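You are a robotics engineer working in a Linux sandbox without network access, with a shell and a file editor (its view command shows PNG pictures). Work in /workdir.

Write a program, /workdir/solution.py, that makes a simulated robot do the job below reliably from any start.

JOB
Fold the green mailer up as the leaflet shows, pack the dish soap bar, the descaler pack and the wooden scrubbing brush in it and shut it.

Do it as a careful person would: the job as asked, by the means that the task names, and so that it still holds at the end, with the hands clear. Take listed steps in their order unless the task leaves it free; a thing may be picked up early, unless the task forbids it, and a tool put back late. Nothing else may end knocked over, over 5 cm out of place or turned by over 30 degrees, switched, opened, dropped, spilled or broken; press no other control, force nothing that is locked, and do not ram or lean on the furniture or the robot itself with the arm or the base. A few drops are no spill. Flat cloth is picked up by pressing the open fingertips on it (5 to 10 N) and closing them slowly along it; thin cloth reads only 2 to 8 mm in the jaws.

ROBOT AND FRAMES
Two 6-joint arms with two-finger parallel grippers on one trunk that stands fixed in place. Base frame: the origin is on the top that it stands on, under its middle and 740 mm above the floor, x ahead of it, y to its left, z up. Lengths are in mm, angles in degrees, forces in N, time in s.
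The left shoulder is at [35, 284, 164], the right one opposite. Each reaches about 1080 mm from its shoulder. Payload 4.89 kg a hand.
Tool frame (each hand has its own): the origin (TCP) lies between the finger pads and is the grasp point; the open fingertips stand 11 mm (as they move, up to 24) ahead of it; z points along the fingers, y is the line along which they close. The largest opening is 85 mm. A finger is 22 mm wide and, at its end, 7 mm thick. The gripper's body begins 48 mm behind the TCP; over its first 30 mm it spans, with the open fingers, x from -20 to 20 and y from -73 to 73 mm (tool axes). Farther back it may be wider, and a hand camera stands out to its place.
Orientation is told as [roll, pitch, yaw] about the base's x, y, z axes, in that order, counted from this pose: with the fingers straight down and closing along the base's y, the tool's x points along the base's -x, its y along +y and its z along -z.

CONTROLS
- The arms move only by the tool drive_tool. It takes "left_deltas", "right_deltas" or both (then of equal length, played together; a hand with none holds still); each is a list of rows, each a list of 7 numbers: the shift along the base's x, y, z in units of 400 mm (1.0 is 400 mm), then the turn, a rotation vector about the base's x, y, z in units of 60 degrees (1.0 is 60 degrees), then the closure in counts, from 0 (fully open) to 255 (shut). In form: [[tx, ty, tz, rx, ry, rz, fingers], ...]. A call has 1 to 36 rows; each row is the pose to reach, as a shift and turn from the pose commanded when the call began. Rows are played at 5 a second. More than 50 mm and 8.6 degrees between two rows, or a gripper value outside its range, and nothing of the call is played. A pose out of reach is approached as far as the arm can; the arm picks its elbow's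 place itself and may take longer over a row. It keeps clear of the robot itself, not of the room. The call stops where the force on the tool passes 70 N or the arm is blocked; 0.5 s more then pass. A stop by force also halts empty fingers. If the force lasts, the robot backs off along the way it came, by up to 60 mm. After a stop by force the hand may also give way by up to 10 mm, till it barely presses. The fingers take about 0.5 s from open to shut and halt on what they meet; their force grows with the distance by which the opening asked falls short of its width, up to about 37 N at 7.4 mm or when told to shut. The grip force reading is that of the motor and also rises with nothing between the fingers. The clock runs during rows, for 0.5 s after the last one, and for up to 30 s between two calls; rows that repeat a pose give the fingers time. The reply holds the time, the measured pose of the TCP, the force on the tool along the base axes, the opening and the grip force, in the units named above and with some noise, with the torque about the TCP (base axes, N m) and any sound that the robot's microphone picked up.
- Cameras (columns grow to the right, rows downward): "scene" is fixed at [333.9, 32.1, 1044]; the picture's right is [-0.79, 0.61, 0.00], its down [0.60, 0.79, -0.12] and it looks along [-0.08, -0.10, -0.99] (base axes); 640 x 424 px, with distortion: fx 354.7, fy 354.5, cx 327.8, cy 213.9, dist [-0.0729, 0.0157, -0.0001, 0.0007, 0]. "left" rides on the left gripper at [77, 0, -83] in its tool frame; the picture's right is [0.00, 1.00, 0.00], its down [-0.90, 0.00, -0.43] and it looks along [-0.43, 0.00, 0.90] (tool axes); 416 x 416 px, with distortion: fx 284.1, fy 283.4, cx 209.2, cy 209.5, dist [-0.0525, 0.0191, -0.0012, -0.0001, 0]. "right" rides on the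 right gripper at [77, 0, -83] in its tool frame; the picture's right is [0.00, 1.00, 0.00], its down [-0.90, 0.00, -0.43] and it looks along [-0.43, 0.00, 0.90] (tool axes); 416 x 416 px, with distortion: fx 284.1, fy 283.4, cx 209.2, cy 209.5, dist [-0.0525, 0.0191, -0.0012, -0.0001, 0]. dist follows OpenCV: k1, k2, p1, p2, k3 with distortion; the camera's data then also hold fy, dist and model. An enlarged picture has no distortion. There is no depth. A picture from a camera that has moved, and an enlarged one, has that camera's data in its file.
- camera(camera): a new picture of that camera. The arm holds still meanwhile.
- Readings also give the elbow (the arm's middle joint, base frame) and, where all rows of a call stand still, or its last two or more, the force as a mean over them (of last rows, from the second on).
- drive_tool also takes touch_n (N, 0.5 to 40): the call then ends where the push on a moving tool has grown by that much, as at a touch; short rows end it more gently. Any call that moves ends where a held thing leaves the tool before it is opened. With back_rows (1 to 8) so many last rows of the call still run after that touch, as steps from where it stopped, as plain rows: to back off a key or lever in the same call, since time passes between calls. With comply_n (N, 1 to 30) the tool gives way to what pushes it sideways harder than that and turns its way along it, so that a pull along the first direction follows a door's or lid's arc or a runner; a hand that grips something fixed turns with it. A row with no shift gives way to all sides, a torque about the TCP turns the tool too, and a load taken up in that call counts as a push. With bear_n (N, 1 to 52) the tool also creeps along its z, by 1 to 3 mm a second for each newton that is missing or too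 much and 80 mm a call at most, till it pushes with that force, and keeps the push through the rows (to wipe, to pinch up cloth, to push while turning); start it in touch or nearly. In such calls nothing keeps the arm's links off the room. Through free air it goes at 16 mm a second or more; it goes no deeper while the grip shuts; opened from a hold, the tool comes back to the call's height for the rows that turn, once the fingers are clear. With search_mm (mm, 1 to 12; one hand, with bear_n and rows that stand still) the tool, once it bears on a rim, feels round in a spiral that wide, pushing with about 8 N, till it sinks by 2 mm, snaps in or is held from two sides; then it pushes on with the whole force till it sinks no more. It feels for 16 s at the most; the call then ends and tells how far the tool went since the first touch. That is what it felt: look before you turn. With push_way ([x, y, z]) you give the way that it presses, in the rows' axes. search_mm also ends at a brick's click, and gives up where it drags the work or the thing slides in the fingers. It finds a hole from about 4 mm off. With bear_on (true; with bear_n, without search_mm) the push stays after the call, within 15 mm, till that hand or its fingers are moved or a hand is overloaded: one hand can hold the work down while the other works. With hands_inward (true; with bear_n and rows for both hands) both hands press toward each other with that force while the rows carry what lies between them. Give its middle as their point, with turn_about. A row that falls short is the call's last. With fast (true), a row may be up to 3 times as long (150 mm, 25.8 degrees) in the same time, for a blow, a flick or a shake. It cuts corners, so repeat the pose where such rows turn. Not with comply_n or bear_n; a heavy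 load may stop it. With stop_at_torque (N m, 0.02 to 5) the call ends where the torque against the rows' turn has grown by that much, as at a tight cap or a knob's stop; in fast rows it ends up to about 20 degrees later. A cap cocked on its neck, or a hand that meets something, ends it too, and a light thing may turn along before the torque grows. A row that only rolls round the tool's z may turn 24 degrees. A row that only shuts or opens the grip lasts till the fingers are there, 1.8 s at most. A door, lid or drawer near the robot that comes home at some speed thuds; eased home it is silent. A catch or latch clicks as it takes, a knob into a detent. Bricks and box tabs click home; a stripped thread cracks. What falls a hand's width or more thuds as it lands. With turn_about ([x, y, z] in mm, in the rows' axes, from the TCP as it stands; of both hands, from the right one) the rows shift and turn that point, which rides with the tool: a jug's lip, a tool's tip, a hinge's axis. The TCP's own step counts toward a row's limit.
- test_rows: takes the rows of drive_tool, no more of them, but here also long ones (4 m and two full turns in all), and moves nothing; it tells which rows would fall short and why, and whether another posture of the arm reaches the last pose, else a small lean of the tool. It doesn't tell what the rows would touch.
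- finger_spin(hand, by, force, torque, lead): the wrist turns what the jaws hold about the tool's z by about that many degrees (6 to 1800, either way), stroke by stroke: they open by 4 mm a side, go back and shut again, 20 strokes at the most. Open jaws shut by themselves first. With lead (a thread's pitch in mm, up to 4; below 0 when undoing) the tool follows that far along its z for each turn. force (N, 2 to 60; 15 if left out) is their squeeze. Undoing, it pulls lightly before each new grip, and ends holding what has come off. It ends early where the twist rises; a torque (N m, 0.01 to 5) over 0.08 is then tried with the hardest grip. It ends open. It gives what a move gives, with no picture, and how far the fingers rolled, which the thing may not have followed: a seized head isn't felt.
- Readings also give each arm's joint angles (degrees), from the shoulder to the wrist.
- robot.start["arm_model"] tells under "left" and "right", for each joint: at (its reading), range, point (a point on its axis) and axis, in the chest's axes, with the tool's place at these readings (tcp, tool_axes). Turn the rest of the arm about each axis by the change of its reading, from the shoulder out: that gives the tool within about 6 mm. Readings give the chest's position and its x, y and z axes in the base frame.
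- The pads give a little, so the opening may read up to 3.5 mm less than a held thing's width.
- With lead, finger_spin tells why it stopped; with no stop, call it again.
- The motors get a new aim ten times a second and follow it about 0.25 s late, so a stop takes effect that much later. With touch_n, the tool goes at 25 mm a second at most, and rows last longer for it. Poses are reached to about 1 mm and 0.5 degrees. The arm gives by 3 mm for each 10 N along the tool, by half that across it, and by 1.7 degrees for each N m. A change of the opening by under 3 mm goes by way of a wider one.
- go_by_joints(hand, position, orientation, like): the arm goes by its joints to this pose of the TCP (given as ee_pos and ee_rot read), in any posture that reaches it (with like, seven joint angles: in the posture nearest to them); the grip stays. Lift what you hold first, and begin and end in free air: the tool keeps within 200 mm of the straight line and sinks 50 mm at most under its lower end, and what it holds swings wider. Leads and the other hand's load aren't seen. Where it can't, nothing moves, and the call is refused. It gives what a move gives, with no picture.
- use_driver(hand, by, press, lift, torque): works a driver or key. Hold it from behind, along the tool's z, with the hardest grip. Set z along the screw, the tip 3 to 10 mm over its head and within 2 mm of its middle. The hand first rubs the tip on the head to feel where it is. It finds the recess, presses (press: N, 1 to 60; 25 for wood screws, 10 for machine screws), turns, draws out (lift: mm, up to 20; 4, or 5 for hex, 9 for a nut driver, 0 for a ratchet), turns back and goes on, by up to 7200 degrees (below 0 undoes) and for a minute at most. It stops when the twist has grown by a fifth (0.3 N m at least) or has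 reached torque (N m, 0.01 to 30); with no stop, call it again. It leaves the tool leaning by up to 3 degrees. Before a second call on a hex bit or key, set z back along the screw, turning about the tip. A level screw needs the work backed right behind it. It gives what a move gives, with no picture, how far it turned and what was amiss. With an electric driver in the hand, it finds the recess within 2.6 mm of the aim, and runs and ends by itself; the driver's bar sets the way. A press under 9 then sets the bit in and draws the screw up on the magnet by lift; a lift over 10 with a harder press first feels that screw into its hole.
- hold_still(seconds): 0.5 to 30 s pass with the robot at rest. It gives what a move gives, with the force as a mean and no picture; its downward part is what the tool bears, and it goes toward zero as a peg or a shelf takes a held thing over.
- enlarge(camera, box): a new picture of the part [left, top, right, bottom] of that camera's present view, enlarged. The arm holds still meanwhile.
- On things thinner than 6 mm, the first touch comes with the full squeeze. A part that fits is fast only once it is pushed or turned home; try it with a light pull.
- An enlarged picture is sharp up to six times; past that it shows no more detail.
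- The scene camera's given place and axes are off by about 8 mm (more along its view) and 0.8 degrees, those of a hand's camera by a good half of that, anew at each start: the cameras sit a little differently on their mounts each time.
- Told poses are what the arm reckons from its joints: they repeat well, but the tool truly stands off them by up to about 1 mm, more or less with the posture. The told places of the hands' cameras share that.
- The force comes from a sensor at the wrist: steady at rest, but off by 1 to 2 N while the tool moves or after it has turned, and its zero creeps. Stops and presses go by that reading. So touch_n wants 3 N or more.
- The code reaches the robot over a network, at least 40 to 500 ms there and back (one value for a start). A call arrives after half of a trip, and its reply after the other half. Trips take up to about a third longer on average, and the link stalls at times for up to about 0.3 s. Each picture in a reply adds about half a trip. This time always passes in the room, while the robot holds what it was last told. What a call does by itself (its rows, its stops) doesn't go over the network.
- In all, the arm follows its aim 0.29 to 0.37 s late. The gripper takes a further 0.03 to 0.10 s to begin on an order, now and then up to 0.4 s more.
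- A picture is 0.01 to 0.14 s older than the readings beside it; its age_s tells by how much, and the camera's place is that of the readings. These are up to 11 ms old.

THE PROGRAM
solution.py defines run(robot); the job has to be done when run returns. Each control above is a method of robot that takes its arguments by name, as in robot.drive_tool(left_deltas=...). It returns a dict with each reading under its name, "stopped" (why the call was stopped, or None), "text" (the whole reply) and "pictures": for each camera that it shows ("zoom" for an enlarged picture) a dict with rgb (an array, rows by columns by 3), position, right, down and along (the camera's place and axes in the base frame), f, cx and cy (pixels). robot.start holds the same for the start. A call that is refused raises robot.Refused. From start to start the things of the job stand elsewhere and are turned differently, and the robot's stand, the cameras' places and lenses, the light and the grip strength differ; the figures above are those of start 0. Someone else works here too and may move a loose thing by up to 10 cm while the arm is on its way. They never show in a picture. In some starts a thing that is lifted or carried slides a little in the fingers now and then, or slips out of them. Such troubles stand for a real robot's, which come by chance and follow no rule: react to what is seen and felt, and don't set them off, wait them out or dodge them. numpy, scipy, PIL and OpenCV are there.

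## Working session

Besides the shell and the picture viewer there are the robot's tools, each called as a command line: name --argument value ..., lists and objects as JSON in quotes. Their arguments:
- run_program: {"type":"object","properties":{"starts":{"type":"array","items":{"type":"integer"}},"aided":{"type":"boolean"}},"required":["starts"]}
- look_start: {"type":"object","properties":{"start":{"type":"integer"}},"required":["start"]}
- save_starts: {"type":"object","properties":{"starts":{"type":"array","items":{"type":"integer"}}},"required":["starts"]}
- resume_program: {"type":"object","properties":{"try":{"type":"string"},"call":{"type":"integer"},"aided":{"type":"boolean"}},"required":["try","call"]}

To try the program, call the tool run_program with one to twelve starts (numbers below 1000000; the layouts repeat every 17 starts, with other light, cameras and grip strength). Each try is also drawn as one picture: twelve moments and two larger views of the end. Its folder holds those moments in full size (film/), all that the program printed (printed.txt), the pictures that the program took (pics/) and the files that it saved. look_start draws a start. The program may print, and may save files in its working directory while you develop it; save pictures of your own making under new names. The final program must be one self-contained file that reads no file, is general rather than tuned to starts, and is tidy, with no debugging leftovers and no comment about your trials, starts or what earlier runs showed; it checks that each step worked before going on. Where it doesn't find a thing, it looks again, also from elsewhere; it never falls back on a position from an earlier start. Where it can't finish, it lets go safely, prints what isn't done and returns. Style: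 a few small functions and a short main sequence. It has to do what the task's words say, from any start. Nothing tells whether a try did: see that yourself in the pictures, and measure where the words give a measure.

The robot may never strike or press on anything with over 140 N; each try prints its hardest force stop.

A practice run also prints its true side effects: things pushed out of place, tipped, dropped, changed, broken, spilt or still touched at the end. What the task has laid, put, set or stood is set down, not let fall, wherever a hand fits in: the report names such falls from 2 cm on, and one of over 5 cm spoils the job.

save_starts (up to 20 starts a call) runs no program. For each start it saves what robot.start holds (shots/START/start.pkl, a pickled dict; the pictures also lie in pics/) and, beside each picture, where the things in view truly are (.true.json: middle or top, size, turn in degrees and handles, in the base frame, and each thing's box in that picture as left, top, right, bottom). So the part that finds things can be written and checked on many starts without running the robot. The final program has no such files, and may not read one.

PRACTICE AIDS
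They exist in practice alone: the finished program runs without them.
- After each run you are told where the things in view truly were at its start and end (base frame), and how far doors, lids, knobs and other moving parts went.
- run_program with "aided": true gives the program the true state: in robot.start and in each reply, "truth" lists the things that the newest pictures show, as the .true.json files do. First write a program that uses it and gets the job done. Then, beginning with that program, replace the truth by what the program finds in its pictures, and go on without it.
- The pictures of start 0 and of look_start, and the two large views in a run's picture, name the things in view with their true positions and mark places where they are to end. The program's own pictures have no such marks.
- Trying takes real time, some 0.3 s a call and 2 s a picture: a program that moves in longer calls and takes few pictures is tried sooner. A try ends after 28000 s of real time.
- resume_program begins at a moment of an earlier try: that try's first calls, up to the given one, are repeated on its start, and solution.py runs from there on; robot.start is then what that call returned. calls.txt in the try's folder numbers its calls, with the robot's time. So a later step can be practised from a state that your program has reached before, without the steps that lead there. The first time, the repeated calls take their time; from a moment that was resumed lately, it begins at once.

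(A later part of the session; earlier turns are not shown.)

run_program --starts '[16,33,50,7,2]' --aided true

```text
start 16: the program ran to its end; ended at 28 s after 22 calls; force stops 0; side effects: none; picture: runs/010_start16/film.png
truly, at the start (base frame, mm): green mailer middle [273.0, -128.0, 2.0], turned 81.0 degrees; dish soap bar middle [120.0, 227.0, 18.0], turned -86.0 degrees; green mailer inside top [269.0, -127.0, 3.0], turned 81.0 degrees; descaler pack middle [264.0, 228.0, 18.0], turned -91.0 degrees; wooden scrubbing brush middle [192.0, 227.0, 19.0], turned -92.0 degrees; green mailer right front ear middle [380.0, -22.0, 2.0], turned to -0.0 degrees (shut 90.0, open 0.0); green mailer front wall middle [362.0, -142.0, 2.0], turned to 0.0 degrees (shut 90.0, open 0.0); green mailer right outer wall middle [293.0, 1.0, 2.0], turned to -0.0 degrees (shut 90.0, open 0.0); green mailer right wall top middle [299.0, 35.0, 2.0], turned to 0.0 degrees (shut 90.0, open 0.0); green mailer right inner wall middle [304.0, 69.0, 2.0], turned to 0.0 degrees (shut 90.0, open 0.0); green mailer left front ear middle [342.0, -262.0, 2.0], turned to -0.0 degrees (shut 90.0, open 0.0)
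truly, at the end (base frame, mm): green mailer middle [226.0, -147.0, 2.0], turned 71.0 degrees; dish soap bar middle [120.0, 227.0, 18.0], turned -86.0 degrees; green mailer inside top [223.0, -146.0, 3.0], turned 71.0 degrees; descaler pack middle [264.0, 228.0, 18.0], turned -91.0 degrees; wooden scrubbing brush middle [192.0, 227.0, 19.0], turned -92.0 degrees; green mailer back wall middle [141.0, -118.0, 2.0], turned to 0.0 degrees (shut 90.0, open 0.0); green mailer front wall middle [312.0, -176.0, 2.0], turned to 0.1 degrees (shut 90.0, open 0.0); green mailer right outer wall middle [269.0, -24.0, 2.0], turned to 0.1 degrees (shut 90.0, open 0.0); green mailer right back ear middle [181.0, -3.0, 2.0], turned to 0.3 degrees (shut 90.0, open 0.0); green mailer left outer wall middle [184.0, -270.0, 2.0], turned to 0.0 degrees (shut 90.0, open 0.0); green mailer right front ear middle [350.0, -61.0, 2.0], turned to 0.0 degrees (shut 90.0, open 0.0); green mailer right wall top middle [280.0, 9.0, 2.0], turned to 0.0 degrees (shut 90.0, open 0.0); green mailer left back ear middle [103.0, -233.0, 2.0], turned to 0.0 degrees (shut 90.0, open 0.0); green mailer left front ear middle [271.0, -291.0, 2.0], turned to 0.0 degrees (shut 90.0, open 0.0); green mailer lid middle [57.0, -89.0, 2.0], turned to 0.0 degrees (shut 90.0, open 0.0); green mailer left wall top middle [173.0, -303.0, 2.0], turned to 0.0 degrees (shut 90.0, open 0.0)
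truly, parts that move: green mailer right front ear turns from 90 (shut) to 0 (open) degrees: -0 at the start, -0 to -0 on the way, 0 at the end; green mailer front wall turns from 90 (shut) to 0 (open) degrees: 0 at the start, 0 to 0.1 on the way, 0.1 at the end; green mailer right outer wall turns from 90 (shut) to 0 (open) degrees: -0 at the start, -0 to 0.1 on the way, 0.1 at the end; green mailer right wall top turns from 90 (shut) to 0 (open) degrees: 0 at the start, 0 to 0 on the way, 0 at the end; green mailer right inner wall turns from 90 (shut) to 0 (open) degrees: 0 at the start, 0 to 0 on the way, 0 at the end; green mailer left front ear turns from 90 (shut) to 0 (open) degrees: -0 at the start, -0 to -0 on the way, 0 at the end; green mailer back wall turns from 90 (shut) to 0 (open) degrees: -0 at the start, -0 to -0 on the way, 0 at the end; green mailer left outer wall turns from 90 (shut) to 0 (open) degrees: -0 at the start, -0 to 0.1 on the way, 0 at the end

start 33: the program ran to its end; ended at 23 s after 22 calls; force stops 0; side effects: none; picture: runs/010_start33/film.png
truly, at the start (base frame, mm): green mailer middle [273.0, -128.0, 2.0], turned 81.0 degrees; dish soap bar middle [120.0, 227.0, 18.0], turned -86.0 degrees; green mailer inside top [269.0, -127.0, 3.0], turned 81.0 degrees; descaler pack middle [264.0, 228.0, 18.0], turned -91.0 degrees; wooden scrubbing brush middle [192.0, 227.0, 19.0], turned -92.0 degrees; green mailer front wall middle [362.0, -142.0, 2.0], turned to 0.0 degrees (shut 90.0, open 0.0); green mailer right front ear middle [380.0, -22.0, 2.0], turned to -0.0 degrees (shut 90.0, open 0.0); green mailer left front ear middle [342.0, -262.0, 2.0], turned to -0.0 degrees (shut 90.0, open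 0.0); green mailer right outer wall middle [293.0, 1.0, 2.0], turned to -0.0 degrees (shut 90.0, open 0.0); green mailer right wall top middle [299.0, 35.0, 2.0], turned to 0.0 degrees (shut 90.0, open 0.0); green mailer right inner wall middle [304.0, 69.0, 2.0], turned to 0.0 degrees (shut 90.0, open 0.0); green mailer left outer wall middle [253.0, -256.0, 2.0], turned to -0.0 degrees (shut 90.0, open 0.0)
truly, at the end (base frame, mm): green mailer middle [213.0, -142.0, 2.0], turned 69.0 degrees; dish soap bar middle [120.0, 227.0, 18.0], turned -86.0 degrees; green mailer inside top [209.0, -141.0, 3.0], turned 69.0 degrees; descaler pack middle [264.0, 228.0, 18.0], turned -91.0 degrees; wooden scrubbing brush middle [192.0, 227.0, 19.0], turned -92.0 degrees; green mailer front wall middle [297.0, -174.0, 2.0], turned to 0.3 degrees (shut 90.0, open 0.0); green mailer back wall middle [128.0, -110.0, 2.0], turned to -0.0 degrees (shut 90.0, open 0.0); green mailer right outer wall middle [259.0, -21.0, 2.0], turned to 0.0 degrees (shut 90.0, open 0.0); green mailer right front ear middle [339.0, -61.0, 2.0], turned to 0.3 degrees (shut 90.0, open 0.0); green mailer left outer wall middle [166.0, -264.0, 2.0], turned to 0.1 degrees (shut 90.0, open 0.0); green mailer right back ear middle [173.0, 3.0, 2.0], turned to 0.4 degrees (shut 90.0, open 0.0); green mailer left front ear middle [253.0, -287.0, 2.0], turned to 0.1 degrees (shut 90.0, open 0.0); green mailer right wall top middle [271.0, 12.0, 2.0], turned to -0.0 degrees (shut 90.0, open 0.0); green mailer left back ear middle [86.0, -224.0, 2.0], turned to 0.4 degrees (shut 90.0, open 0.0); green mailer left wall top middle [154.0, -296.0, 2.0], turned to -0.0 degrees (shut 90.0, open 0.0); green mailer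 right inner wall middle [284.0, 44.0, 2.0], turned to 0.0 degrees (shut 90.0, open 0.0)
truly, parts that move: green mailer front wall turns from 90 (shut) to 0 (open) degrees: 0 at the start, 0 to 0.3 on the way, 0.3 at the end; green mailer right front ear turns from 90 (shut) to 0 (open) degrees: -0 at the start, -0 to 0.3 on the way, 0.3 at the end; green mailer left front ear turns from 90 (shut) to 0 (open) degrees: -0 at the start, -0 to 0.1 on the way, 0.1 at the end; green mailer right outer wall turns from 90 (shut) to 0 (open) degrees: -0 at the start, -0 to 0.3 on the way, 0 at the end; green mailer right wall top turns from 90 (shut) to 0 (open) degrees: 0 at the start, 0 to 0 on the way, -0 at the end; green mailer right inner wall turns from 90 (shut) to 0 (open) degrees: 0 at the start, 0 to 0 on the way, 0 at the end; green mailer left outer wall turns from 90 (shut) to 0 (open) degrees: -0 at the start, -0 to 0.4 on the way, 0.1 at the end; green mailer back wall turns from 90 (shut) to 0 (open) degrees: -0 at the start, -0 to -0 on the way, -0 at the end

start 50: the program ran to its end; ended at 19 s after 22 calls; force stops 0; side effects: none; picture: runs/010_start50/film.png
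truly, at the start (base frame, mm): green mailer middle [273.0, -128.0, 2.0], turned 81.0 degrees; dish soap bar middle [120.0, 227.0, 18.0], turned -86.0 degrees; green mailer inside top [269.0, -127.0, 3.0], turned 81.0 degrees; descaler pack middle [264.0, 228.0, 18.0], turned -91.0 degrees; wooden scrubbing brush middle [192.0, 227.0, 19.0], turned -92.0 degrees; green mailer right front ear middle [380.0, -22.0, 2.0], turned to -0.0 degrees (shut 90.0, open 0.0); green mailer front wall middle [362.0, -142.0, 2.0], turned to 0.0 degrees (shut 90.0, open 0.0); green mailer left front ear middle [342.0, -261.0, 2.0], turned to -0.0 degrees (shut 90.0, open 0.0); green mailer right outer wall middle [293.0, 1.0, 2.0], turned to -0.0 degrees (shut 90.0, open 0.0); green mailer right wall top middle [299.0, 35.0, 2.0], turned to 0.0 degrees (shut 90.0, open 0.0)
truly, at the end (base frame, mm): green mailer middle [209.0, -143.0, 2.0], turned 67.0 degrees; dish soap bar middle [120.0, 227.0, 18.0], turned -86.0 degrees; green mailer inside top [206.0, -142.0, 3.0], turned 67.0 degrees; descaler pack middle [264.0, 228.0, 18.0], turned -91.0 degrees; wooden scrubbing brush middle [192.0, 227.0, 19.0], turned -92.0 degrees; green mailer front wall middle [292.0, -179.0, 2.0], turned to 0.3 degrees (shut 90.0, open 0.0); green mailer back wall middle [126.0, -108.0, 2.0], turned to 0.0 degrees (shut 90.0, open 0.0); green mailer right outer wall middle [260.0, -24.0, 2.0], turned to 0.0 degrees (shut 90.0, open 0.0); green mailer right front ear middle [339.0, -67.0, 2.0], turned to 0.4 degrees (shut 90.0, open 0.0); green mailer left outer wall middle [158.0, -263.0, 2.0], turned to 0.1 degrees (shut 90.0, open 0.0); green mailer right back ear middle [175.0, 3.0, 2.0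], turned to 0.4 degrees (shut 90.0, open 0.0); green mailer right wall top middle [274.0, 8.0, 2.0], turned to -0.0 degrees (shut 90.0, open 0.0); green mailer left front ear middle [244.0, -290.0, 2.0], turned to 0.0 degrees (shut 90.0, open 0.0); green mailer left back ear middle [80.0, -220.0, 2.0], turned to 0.3 degrees (shut 90.0, open 0.0); green mailer left wall top middle [144.0, -295.0, 2.0], turned to -0.0 degrees (shut 90.0, open 0.0); green mailer right inner wall middle [288.0, 40.0, 2.0], turned to 0.0 degrees (shut 90.0, open 0.0)
truly, parts that move: green mailer right front ear turns from 90 (shut) to 0 (open) degrees: -0 at the start, -0 to 0.4 on the way, 0.4 at the end; green mailer front wall turns from 90 (shut) to 0 (open) degrees: 0 at the start, 0 to 0.3 on the way, 0.3 at the end; green mailer left front ear turns from 90 (shut) to 0 (open) degrees: -0 at the start, -0 to -0 on the way, 0 at the end; green mailer right outer wall turns from 90 (shut) to 0 (open) degrees: -0 at the start, -0 to 0.2 on the way, 0 at the end; green mailer right wall top turns from 90 (shut) to 0 (open) degrees: 0 at the start, 0 to 0 on the way, -0 at the end; green mailer back wall turns from 90 (shut) to 0 (open) degrees: -0 at the start, -0 to -0 on the way, 0 at the end; green mailer left outer wall turns from 90 (shut) to 0 (open) degrees: -0 at the start, -0 to 0.2 on the way, 0.1 at the end; green mailer left back ear turns from 90 (shut) to 0 (open) degrees: 0 at the start, 0 to 0.3 on the way, 0.3 at the end

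start 7: the program ran to its end; ended at 14 s after 11 calls; force stops 0; side effects: none; picture: runs/010_start7/film.png
truly, at the start (base frame, mm): green mailer middle [278.0, -245.0, 2.0], turned 114.0 degrees; dish soap bar middle [312.0, 215.0, 18.0], turned 50.0 degrees; green mailer inside top [275.0, -246.0, 3.0], turned 114.0 degrees; descaler pack middle [207.0, 314.0, 18.0], turned 45.0 degrees; wooden scrubbing brush middle [260.0, 264.0, 19.0], turned 44.0 degrees; green mailer left front ear middle [409.0, -319.0, 2.0], turned to -0.0 degrees (shut 90.0, open 0.0); green mailer front wall middle [361.0, -208.0, 2.0], turned to 0.0 degrees (shut 90.0, open 0.0); green mailer right front ear middle [310.0, -98.0, 2.0], turned to -0.0 degrees (shut 90.0, open 0.0); green mailer left outer wall middle [331.0, -364.0, 2.0], turned to -0.0 degrees (shut 90.0, open 0.0)
truly, at the end (base frame, mm): green mailer middle [277.0, -242.0, 2.0], turned 114.0 degrees; dish soap bar middle [312.0, 215.0, 18.0], turned 50.0 degrees; green mailer inside top [273.0, -244.0, 3.0], turned 114.0 degrees; descaler pack middle [207.0, 314.0, 18.0], turned 45.0 degrees; wooden scrubbing brush middle [260.0, 264.0, 19.0], turned 44.0 degrees; green mailer right outer wall middle [225.0, -123.0, 2.0], turned to 0.0 degrees (shut 90.0, open 0.0); green mailer front wall middle [359.0, -206.0, 2.0], turned to 0.0 degrees (shut 90.0, open 0.0); green mailer back wall middle [194.0, -279.0, 2.0], turned to -0.0 degrees (shut 90.0, open 0.0); green mailer right front ear middle [310.0, -95.0, 2.0], turned to 0.0 degrees (shut 90.0, open 0.0); green mailer right back ear middle [146.0, -167.0, 2.0], turned to 0.0 degrees (shut 90.0, open 0.0); green mailer right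 inner wall middle [197.0, -60.0, 2.0], turned to -0.0 degrees (shut 90.0, open 0.0); green mailer left outer wall middle [329.0, -361.0, 2.0], turned to 0.0 degrees (shut 90.0, open 0.0); green mailer lid middle [112.0, -314.0, 2.0], turned to 0.0 degrees (shut 90.0, open 0.0); green mailer right lid wing middle [67.0, -213.0, 2.0], turned to 0.0 degrees (shut 90.0, open 0.0); green mailer left front ear middle [407.0, -317.0, 2.0], turned to 0.0 degrees (shut 90.0, open 0.0); green mailer left back ear middle [244.0, -389.0, 2.0], turned to 0.0 degrees (shut 90.0, open 0.0)
truly, parts that move: green mailer left front ear turns from 90 (shut) to 0 (open) degrees: -0 at the start, -0 to -0 on the way, 0 at the end; green mailer front wall turns from 90 (shut) to 0 (open) degrees: 0 at the start, 0 to 0 on the way, 0 at the end; green mailer right front ear turns from 90 (shut) to 0 (open) degrees: -0 at the start, -0 to -0 on the way, 0 at the end; green mailer left outer wall turns from 90 (shut) to 0 (open) degrees: -0 at the start, -0 to -0 on the way, 0 at the end; green mailer back wall turns from 90 (shut) to 0 (open) degrees: -0 at the start, -0 to -0 on the way, -0 at the end; green mailer right outer wall turns from 90 (shut) to 0 (open) degrees: -0 at the start, -0 to -0 on the way, 0 at the end; green mailer right back ear turns from 90 (shut) to 0 (open) degrees: 0 at the start, 0 to 0 on the way, 0 at the end; green mailer right wall top turns from 90 (shut) to 0 (open) degrees: 0 at the start, 0 to 0 on the way, -0 at the end

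start 2: the program ran to its end; ended at 24 s after 22 calls; force stops 0; side effects: none; picture: runs/010_start2/film.png
truly, at the start (base frame, mm): green mailer middle [18.0, 212.0, 2.0], turned -70.0 degrees; dish soap bar middle [136.0, -255.0, 18.0], turned -64.0 degrees; green mailer inside top [22.0, 213.0, 3.0], turned -70.0 degrees; descaler pack middle [269.0, -199.0, 18.0], turned -69.0 degrees; wooden scrubbing brush middle [202.0, -227.0, 19.0], turned -70.0 degrees; mailer leaflet middle [511.0, 52.0, 133.0], turned -107.0 degrees; green mailer tuck flap middle [267.0, 302.0, 2.0], turned to -0.0 degrees (shut 90.0, open 0.0); green mailer lid middle [187.0, 273.0, 2.0], turned to -0.0 degrees (shut 90.0, open 0.0)
truly, at the end (base frame, mm): green mailer middle [18.0, 212.0, 2.0], turned -70.0 degrees; dish soap bar middle [136.0, -255.0, 18.0], turned -64.0 degrees; green mailer inside top [22.0, 213.0, 3.0], turned -70.0 degrees; descaler pack middle [269.0, -199.0, 18.0], turned -69.0 degrees; wooden scrubbing brush middle [202.0, -227.0, 19.0], turned -70.0 degrees; green mailer tuck flap middle [267.0, 302.0, 2.0], turned to -0.0 degrees (shut 90.0, open 0.0); green mailer right lid wing middle [225.0, 169.0, 2.0], turned to 0.0 degrees (shut 90.0, open 0.0); green mailer lid middle [187.0, 273.0, 2.0], turned to -0.0 degrees (shut 90.0, open 0.0); mailer leaflet middle [511.0, 52.0, 133.0], turned -107.0 degrees; green mailer right back ear middle [143.0, 128.0, 2.0], turned to 0.0 degrees (shut 90.0, open 0.0); green mailer back wall middle [103.0, 243.0, 2.0], turned to -0.0 degrees (shut 90.0, open 0.0); green mailer left lid wing middle [150.0, 377.0, 2.0], turned to 0.0 degrees (shut 90.0, open 0.0); green mailer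 right outer wall middle [62.0, 90.0, 2.0], turned to -0.0 degrees (shut 90.0, open 0.0); green mailer right wall top middle [74.0, 57.0, 2.0], turned to 0.0 degrees (shut 90.0, open 0.0); green mailer right inner wall middle [85.0, 25.0, 2.0], turned to 0.0 degrees (shut 90.0, open 0.0); green mailer left outer wall middle [-26.0, 334.0, 2.0], turned to -0.0 degrees (shut 90.0, open 0.0)
truly, parts that move: green mailer tuck flap turns from 90 (shut) to 0 (open) degrees: -0 at the start, -0 to -0 on the way, -0 at the end; green mailer lid turns from 90 (shut) to 0 (open) degrees: -0 at the start, -0 to -0 on the way, -0 at the end; green mailer back wall turns from 90 (shut) to 0 (open) degrees: -0 at the start, -0 to -0 on the way, -0 at the end; green mailer left outer wall turns from 90 (shut) to 0 (open) degrees: -0 at the start, -0 to -0 on the way, -0 at the end; green mailer right wall top turns from 90 (shut) to 0 (open) degrees: 0 at the start, 0 to 0 on the way, 0 at the end; green mailer left wall top turns from 90 (shut) to 0 (open) degrees: 0 at the start, 0 to 0 on the way, 0 at the end; green mailer right inner wall turns from 90 (shut) to 0 (open) degrees: 0 at the start, 0 to 0 on the way, 0 at the end; green mailer left inner wall turns from 90 (shut) to 0 (open) degrees: 0 at the start, 0 to 0 on the way, 0 at the end
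```

```bash
cd /workdir && for d in runs/010_*; do echo $d; cat $d/log.txt | cut -c1-220; done
```

```text
runs/010_start16
V 0
#1 t4 drag L F[-0.3 -0.2 0.4] R e[0.1 0. 0.5] g70.6 F[0.2 0.5 0. ] | box[273,-128,2],81,0
#2 t6 drag L F[-0.3 0.1 0.6] R e[ 0.4 -0.3 1.7] g71.0 F[-0.3 1.2 4.9] | box[273,-128,2],81,0
#3 t7 drag L F[-0.2 0.2 0.6] R e[ 0.6 -0.1 1.7] g71.0 F[ 1.1 -0.2 4.4] | box[268,-139,2],79,0
#4 t0 drag right | box[268,-139,2],79,0
#5 t9 drag L F[-0.3 -0.4 0.5] R e[ 1.2 -0.3 1.5] g71.4 F[1.7 1. 7.6] | box[265,-151,2],77,0
#6 t0 drag right | box[265,-151,2],77,0
#7 t11 drag L F[-0.2 -0.3 0.3] R e[0.4 0.4 1.6] g71.4 F[1.8 1. 5. ] | box[263,-164,2],75,0
#8 t0 drag right | box[263,-164,2],75,0
#9 t13 drag L F[ 0.1 -1. 0.6] R e[-0.5 0.4 -0.6] g70.6 F[ 0.1 1.8 -0.6] | box[263,-164,2],75,0
#10 t0 drag right | box[263,-164,2],75,0
#11 t0 drag scene | box[263,-164,2],75,0
want [ 240. -215.    0.] 55
#12 t17 drag L F[ 0.3 -1.1 0.2] R e[ 0.4 -0. 0.3] g70.6 F[ 0.1 -0.1 0.3] | box[263,-164,2],75,0
#13 t18 drag L F[ 0. -0.5 0.4] R e[0.4 0.3 1.4] g71.4 F[-0.9 2. 6.2] | box[263,-164,2],75,0
#14 t20 drag L F[ 0.1 -0.3 0.7] R e[ 0.3 -1.6 1.6] g71.0 F[-0.3 -1.9 5.5] | box[254,-160,2],74,0
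#15 t0 drag right | box[254,-160,2],74,0
#16 t22 drag L F[-0.3 -0.3 0.8] R e[ 0.2 -0.7 1.7] g71.0 F[-2.4 -1.1 8.5] | box[239,-153,2],72,0
#17 t0 drag right | box[239,-153,2],72,0
#18 t24 drag L F[ 0.2 -0.1 0.3] R e[ 0.3 -0.8 1.4] g71.0 F[-1.3 -1.8 6.9] | box[227,-147,2],71,0
#19 t0 drag right | box[227,-147,2],71,0
#20 t26 drag L F[ 0.3 -0.5 0.1] R e[ 0.2 0.1 -0.4] g69.8 F[ 0.1 1.2 -0.6] | box[226,-147,2],71,0
#21 t0 drag right | box[226,-147,2],71,0
#22 t0 drag scene | box[226,-147,2],71,0
want [ 200. -120.    0.] 60
runs/010_start2
#1 t3 drag L e[ -5.6 7.2 110.4] g70.4 F[-1.2 -0.1 0. ] R F[ 0. -0.3 0.2] | box[18,212,2],-70,0 ["left hand out of reach, approached as far as the arm can: row 10 (row 10: the arm would meet the robot's body; short by 9.0
#2 t4 drag L e[ -4.5 7.3 121.3] g70.4 F[-0.3 0.4 0.4] R F[ 0.1 -0.5 -0.2] | box[18,212,2],-70,0 ["left hand out of reach, approached as far as the arm can: row 1 (row 1: the arm would meet the robot's body; short by 3.0 
#3 t6 drag L e[ -5.3 7.7 122. ] g70.4 F[ 0.3 -0.2 0.5] R F[ 0. -0.4 -0.1] | box[18,212,2],-70,0
#4 t0 drag left | box[18,212,2],-70,0
#5 t8 drag L e[ -5.3 7.4 121.4] g70.4 F[-0.2 0. 1.4] R F[-0.3 -0.1 -0.1] | box[18,212,2],-70,0
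#6 t0 drag left | box[18,212,2],-70,0
#7 t10 drag L e[ -5.1 6.9 121.3] g70.4 F[0.2 0.2 1.6] R F[ 0. 0. -0.1] | box[18,212,2],-70,0
#8 t0 drag left | box[18,212,2],-70,0
#9 t11 drag L e[ -5.1 6.9 122.1] g70.4 F[-0.3 0.1 1.9] R F[-0.2 -0.2 -0.1] | box[18,212,2],-70,0
#10 t0 drag left | box[18,212,2],-70,0
#11 t0 drag scene | box[18,212,2],-70,0
want [100. 200.   0.] -120.0
#12 t15 drag L e[ -4.7 7.3 123.2] g70.4 F[-0.1 -0.6 -0.1] R F[-0.3 -0.5 -0.3] | box[18,212,2],-70,0
#13 t16 drag L e[ -5. 7.5 134.2] g70.4 F[-0.6 -0.5 0.1] R F[-0.1 -0.3 -0.3] | box[18,212,2],-70,0 ["left hand out of reach, approached as far as the arm can: row 1 (row 1: the arm would meet the robot's body; short by 4.
#14 t18 drag L e[ -4.6 6.9 134.3] g70.4 F[-0.4 -0.4 0.2] R F[-0.2 -0.3 0.3] | box[18,212,2],-70,0
#15 t0 drag left | box[18,212,2],-70,0
#16 t20 drag L e[ -5.3 7.5 134.7] g70.4 F[-0.1 -0. 1.7] R F[ 0.2 -0.2 -0.2] | box[18,212,2],-70,0
#17 t0 drag left | box[18,212,2],-70,0
#18 t22 drag L e[ -4.6 8. 134. ] g70.4 F[-0.5 -0.3 1.7] R F[-0.2 -0.2 0. ] | box[18,212,2],-70,0
#19 t0 drag left | box[18,212,2],-70,0
#20 t23 drag L e[ -4.6 6.6 134.2] g70.4 F[-0.8 -0.1 1.5] R F[ 0.1 -0.2 -0.3] | box[18,212,2],-70,0
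#21 t0 drag left | box[18,212,2],-70,0
#22 t0 drag scene | box[18,212,2],-70,0
want [200. 280.   0.] -120.0
runs/010_start33
V 1
#1 t4 drag L F[ 0.2 -0.2 -0.1] R e[0.5 0.4 0. ] g70.3 F[0.4 0.3 0.3] | box[273,-128,2],81,0
#2 t5 drag L F[-0.3 -0.2 0. ] R e[1. 0.3 4.1] g71.4 F[-0.8 2.7 13.4] | box[273,-128,2],81,0
#3 t7 drag L F[ 0.1 -0.5 0.2] R e[ 2.1 -0.6 4.1] g71.4 F[ 2.8 0.3 10.9] | box[268,-142,2],79,0
#4 t0 drag right | box[268,-142,2],79,0
#5 t9 drag L F[ 0.3 -0.4 -0.1] R e[ 2.2 -0.7 3.9] g71.8 F[ 4.4 -0. 11. ] | box[265,-156,2],78,0
#6 t0 drag right | box[265,-156,2],78,0
#7 t11 drag L F[-0.1 -0.1 0.1] R e[ 2.4 -0.7 3.9] g71.4 F[ 4. 2. 11.4] | box[263,-172,2],76,0
#8 t0 drag right | box[263,-172,2],76,0
#9 t12 drag L F[ 0.7 -0.3 -0.3] R e[ 0.5 0.3 -88.5] g70.3 F[ 0.3 0.5 -0.1] | box[263,-172,2],75,0 ['stopped in row 3 (right hand): the held thing left the tool; the commanded pose is now the measured one'] stopped in row
#10 t0 drag right | box[263,-172,2],75,0
#11 t0 drag scene | box[263,-172,2],75,0
want [ 240. -215.    0.] 55
#12 t15 drag L F[-0.2 -0.9 0.1] R e[ 0.1 -0.3 -0.5] g70.3 F[ 0.1 -0.3 -0.4] | box[263,-172,2],75,0
#13 t16 drag L F[-0.1 -0.7 -0.3] R e[ 0.8 -0.4 4.1] g71.8 F[-1.7 3.5 15.5] | box[263,-172,2],75,0
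#14 t18 drag L F[ 0.3 -0.5 -0.1] R e[ 0.6 -2.9 3.4] g72.6 F[-2. -5.2 12.6] | box[246,-163,2],73,0
#15 t0 drag right | box[246,-162,2],73,0
#16 t19 drag L F[ 0.2 -0.1 -0.7] R e[ 0.1 -1.9 2. ] g73.0 F[-1.4 -4.2 8.9] | box[229,-152,2],71,0
#17 t0 drag right | box[229,-152,2],71,0
#18 t21 drag L F[ 0.2 -0.6 -0.5] R e[ 0.4 -1.1 1.4] g73.0 F[-1.8 -3.3 7.4] | box[213,-142,2],69,0
#19 t0 drag right | box[213,-142,2],69,0
#20 t22 drag L F[ 0.2 -0.3 0.8] R e[ -0.2 -0.5 -81. ] g70.3 F[ 0.6 -0.2 -0.7] | box[213,-142,2],69,0 ['stopped in row 3 (right hand): the held thing left the tool; the commanded pose is now the measured one'] stopped in 
#21 t0 drag right | box[213,-142,2],69,0
#22 t0 drag scene | box[213,-142,2],69,0
want [ 200. -120.    0.] 60
runs/010_start50
V 2
#1 t3 drag L F[ 0.5 -0. 0. ] R e[-0.3 0.7 0.5] g85.2 F[-0.6 -0.1 0.5] | box[273,-128,2],81,0
#2 t4 drag L F[-0. 0.2 -0.2] R e[ 0.6 -0.1 3.8] g85.6 F[-1.7 2.5 12.7] | box[273,-128,2],81,0
#3 t6 drag L F[0.6 0.3 0. ] R e[1.3 0.2 3.4] g86.4 F[2.1 0.1 8.6] | box[268,-143,2],79,0
#4 t0 drag right | box[268,-143,2],79,0
#5 t7 drag L F[ 0.2 0. -0.2] R e[ 2.1 -0.6 3.3] g86.0 F[2.9 2.4 9.2] | box[265,-160,2],76,0
#6 t0 drag right | box[265,-160,2],76,0
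#7 t9 drag L F[ 0.1 0.3 -0.1] R e[ 1.5 -0.6 3.1] g86.4 F[3.5 1.2 9.4] | box[262,-178,2],74,0
#8 t0 drag right | box[262,-178,2],74,0
#9 t10 drag L F[0.6 0.4 0.3] R e[ -0.1 -0.2 -80.7] g85.2 F[-0.6 1.2 -0.6] | box[262,-179,2],74,0 ['stopped in row 3 (right hand): the held thing left the tool; the commanded pose is now the measured one'] stopped in row 
#10 t0 drag right | box[262,-179,2],74,0
#11 t0 drag scene | box[262,-179,2],74,0
want [ 240. -215.    0.] 55
#12 t12 drag L F[ 0.4 -0.1 0.1] R e[ 0.2 0.3 -0.5] g85.2 F[ 0. -0.1 0.6] | box[262,-179,2],74,0
#13 t14 drag L F[0.5 0.5 0. ] R e[0.4 0. 3.7] g85.6 F[-2.2 3.8 14.7] | box[262,-179,2],74,0
#14 t15 drag L F[ 0.4 0.4 -0.2] R e[ 0.5 -2.2 3.1] g86.4 F[-1.5 -5.2 12.8] | box[246,-168,2],71,0
#15 t0 drag right | box[246,-168,2],71,0
#16 t16 drag L F[-0. 0.4 -0.2] R e[ 0.6 -1.5 2.5] g87.2 F[-0.4 -3.6 6.8] | box[227,-155,1],69,0
#17 t0 drag right | box[227,-155,2],69,0
#18 t18 drag L F[ 0.2 0.7 -0.4] R e[ 0.4 -1.5 1.2] g87.2 F[-0.8 -2.9 6.7] | box[209,-143,2],67,0
#19 t0 drag right | box[209,-143,2],67,0
#20 t19 drag L F[0. 0.2 0.3] R e[ 0.8 0. -82. ] g85.2 F[-0.4 0.6 0. ] | box[209,-143,2],67,0 ['stopped in row 3 (right hand): the held thing left the tool; the commanded pose is now the measured one'] stopped in row 3 (r
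#21 t0 drag right | box[209,-143,2],67,0
#22 t0 drag scene | box[209,-143,2],67,0
want [ 200. -120.    0.] 60
runs/010_start7
#1 t5 drag L e[0.7 0. 0.4] g70.3 F[0.2 0.1 0.4] R F[-0.6 -0.4 -0.2] | box[278,-245,2],114,0
#2 t6 drag L e[-0.2 0.4 2.4] g70.8 F[1.4 0.4 5.9] R F[-0.8 -0.3 0.1] | box[278,-245,2],114,0
#3 t8 drag L e[-0.6 0.2 2.4] g71.3 F[-0.7 1. 4.5] R F[-0.4 -0.2 -0.3] | box[278,-244,2],114,0
#4 t0 drag left | box[278,-244,2],114,0
#5 t9 drag L e[-0.1 0. 2.4] g71.3 F[-1.6 0.6 5.1] R F[-0.8 -0.4 0.2] | box[277,-243,2],114,0
#6 t0 drag left | box[277,-243,2],114,0
#7 t11 drag L e[-0.1 0.4 2.2] g71.5 F[-1. 1.4 7.6] R F[-1.5 -0.2 -0.1] | box[277,-242,2],114,0
#8 t0 drag left | box[277,-242,2],114,0
#9 t13 drag L e[ -0.3 0.3 -80.8] g70.3 F[ 2. -0.4 1.3] R F[-0.3 -0.5 0.1] | box[277,-242,2],114,0 ['stopped in row 3 (left hand): the held thing left the tool; the commanded pose is now the measured one'] stopped in row 
#10 t0 drag left | box[277,-242,2],114,0
#11 t0 drag scene | box[277,-242,2],114,0
want [ 240. -215.    0.] 55
```

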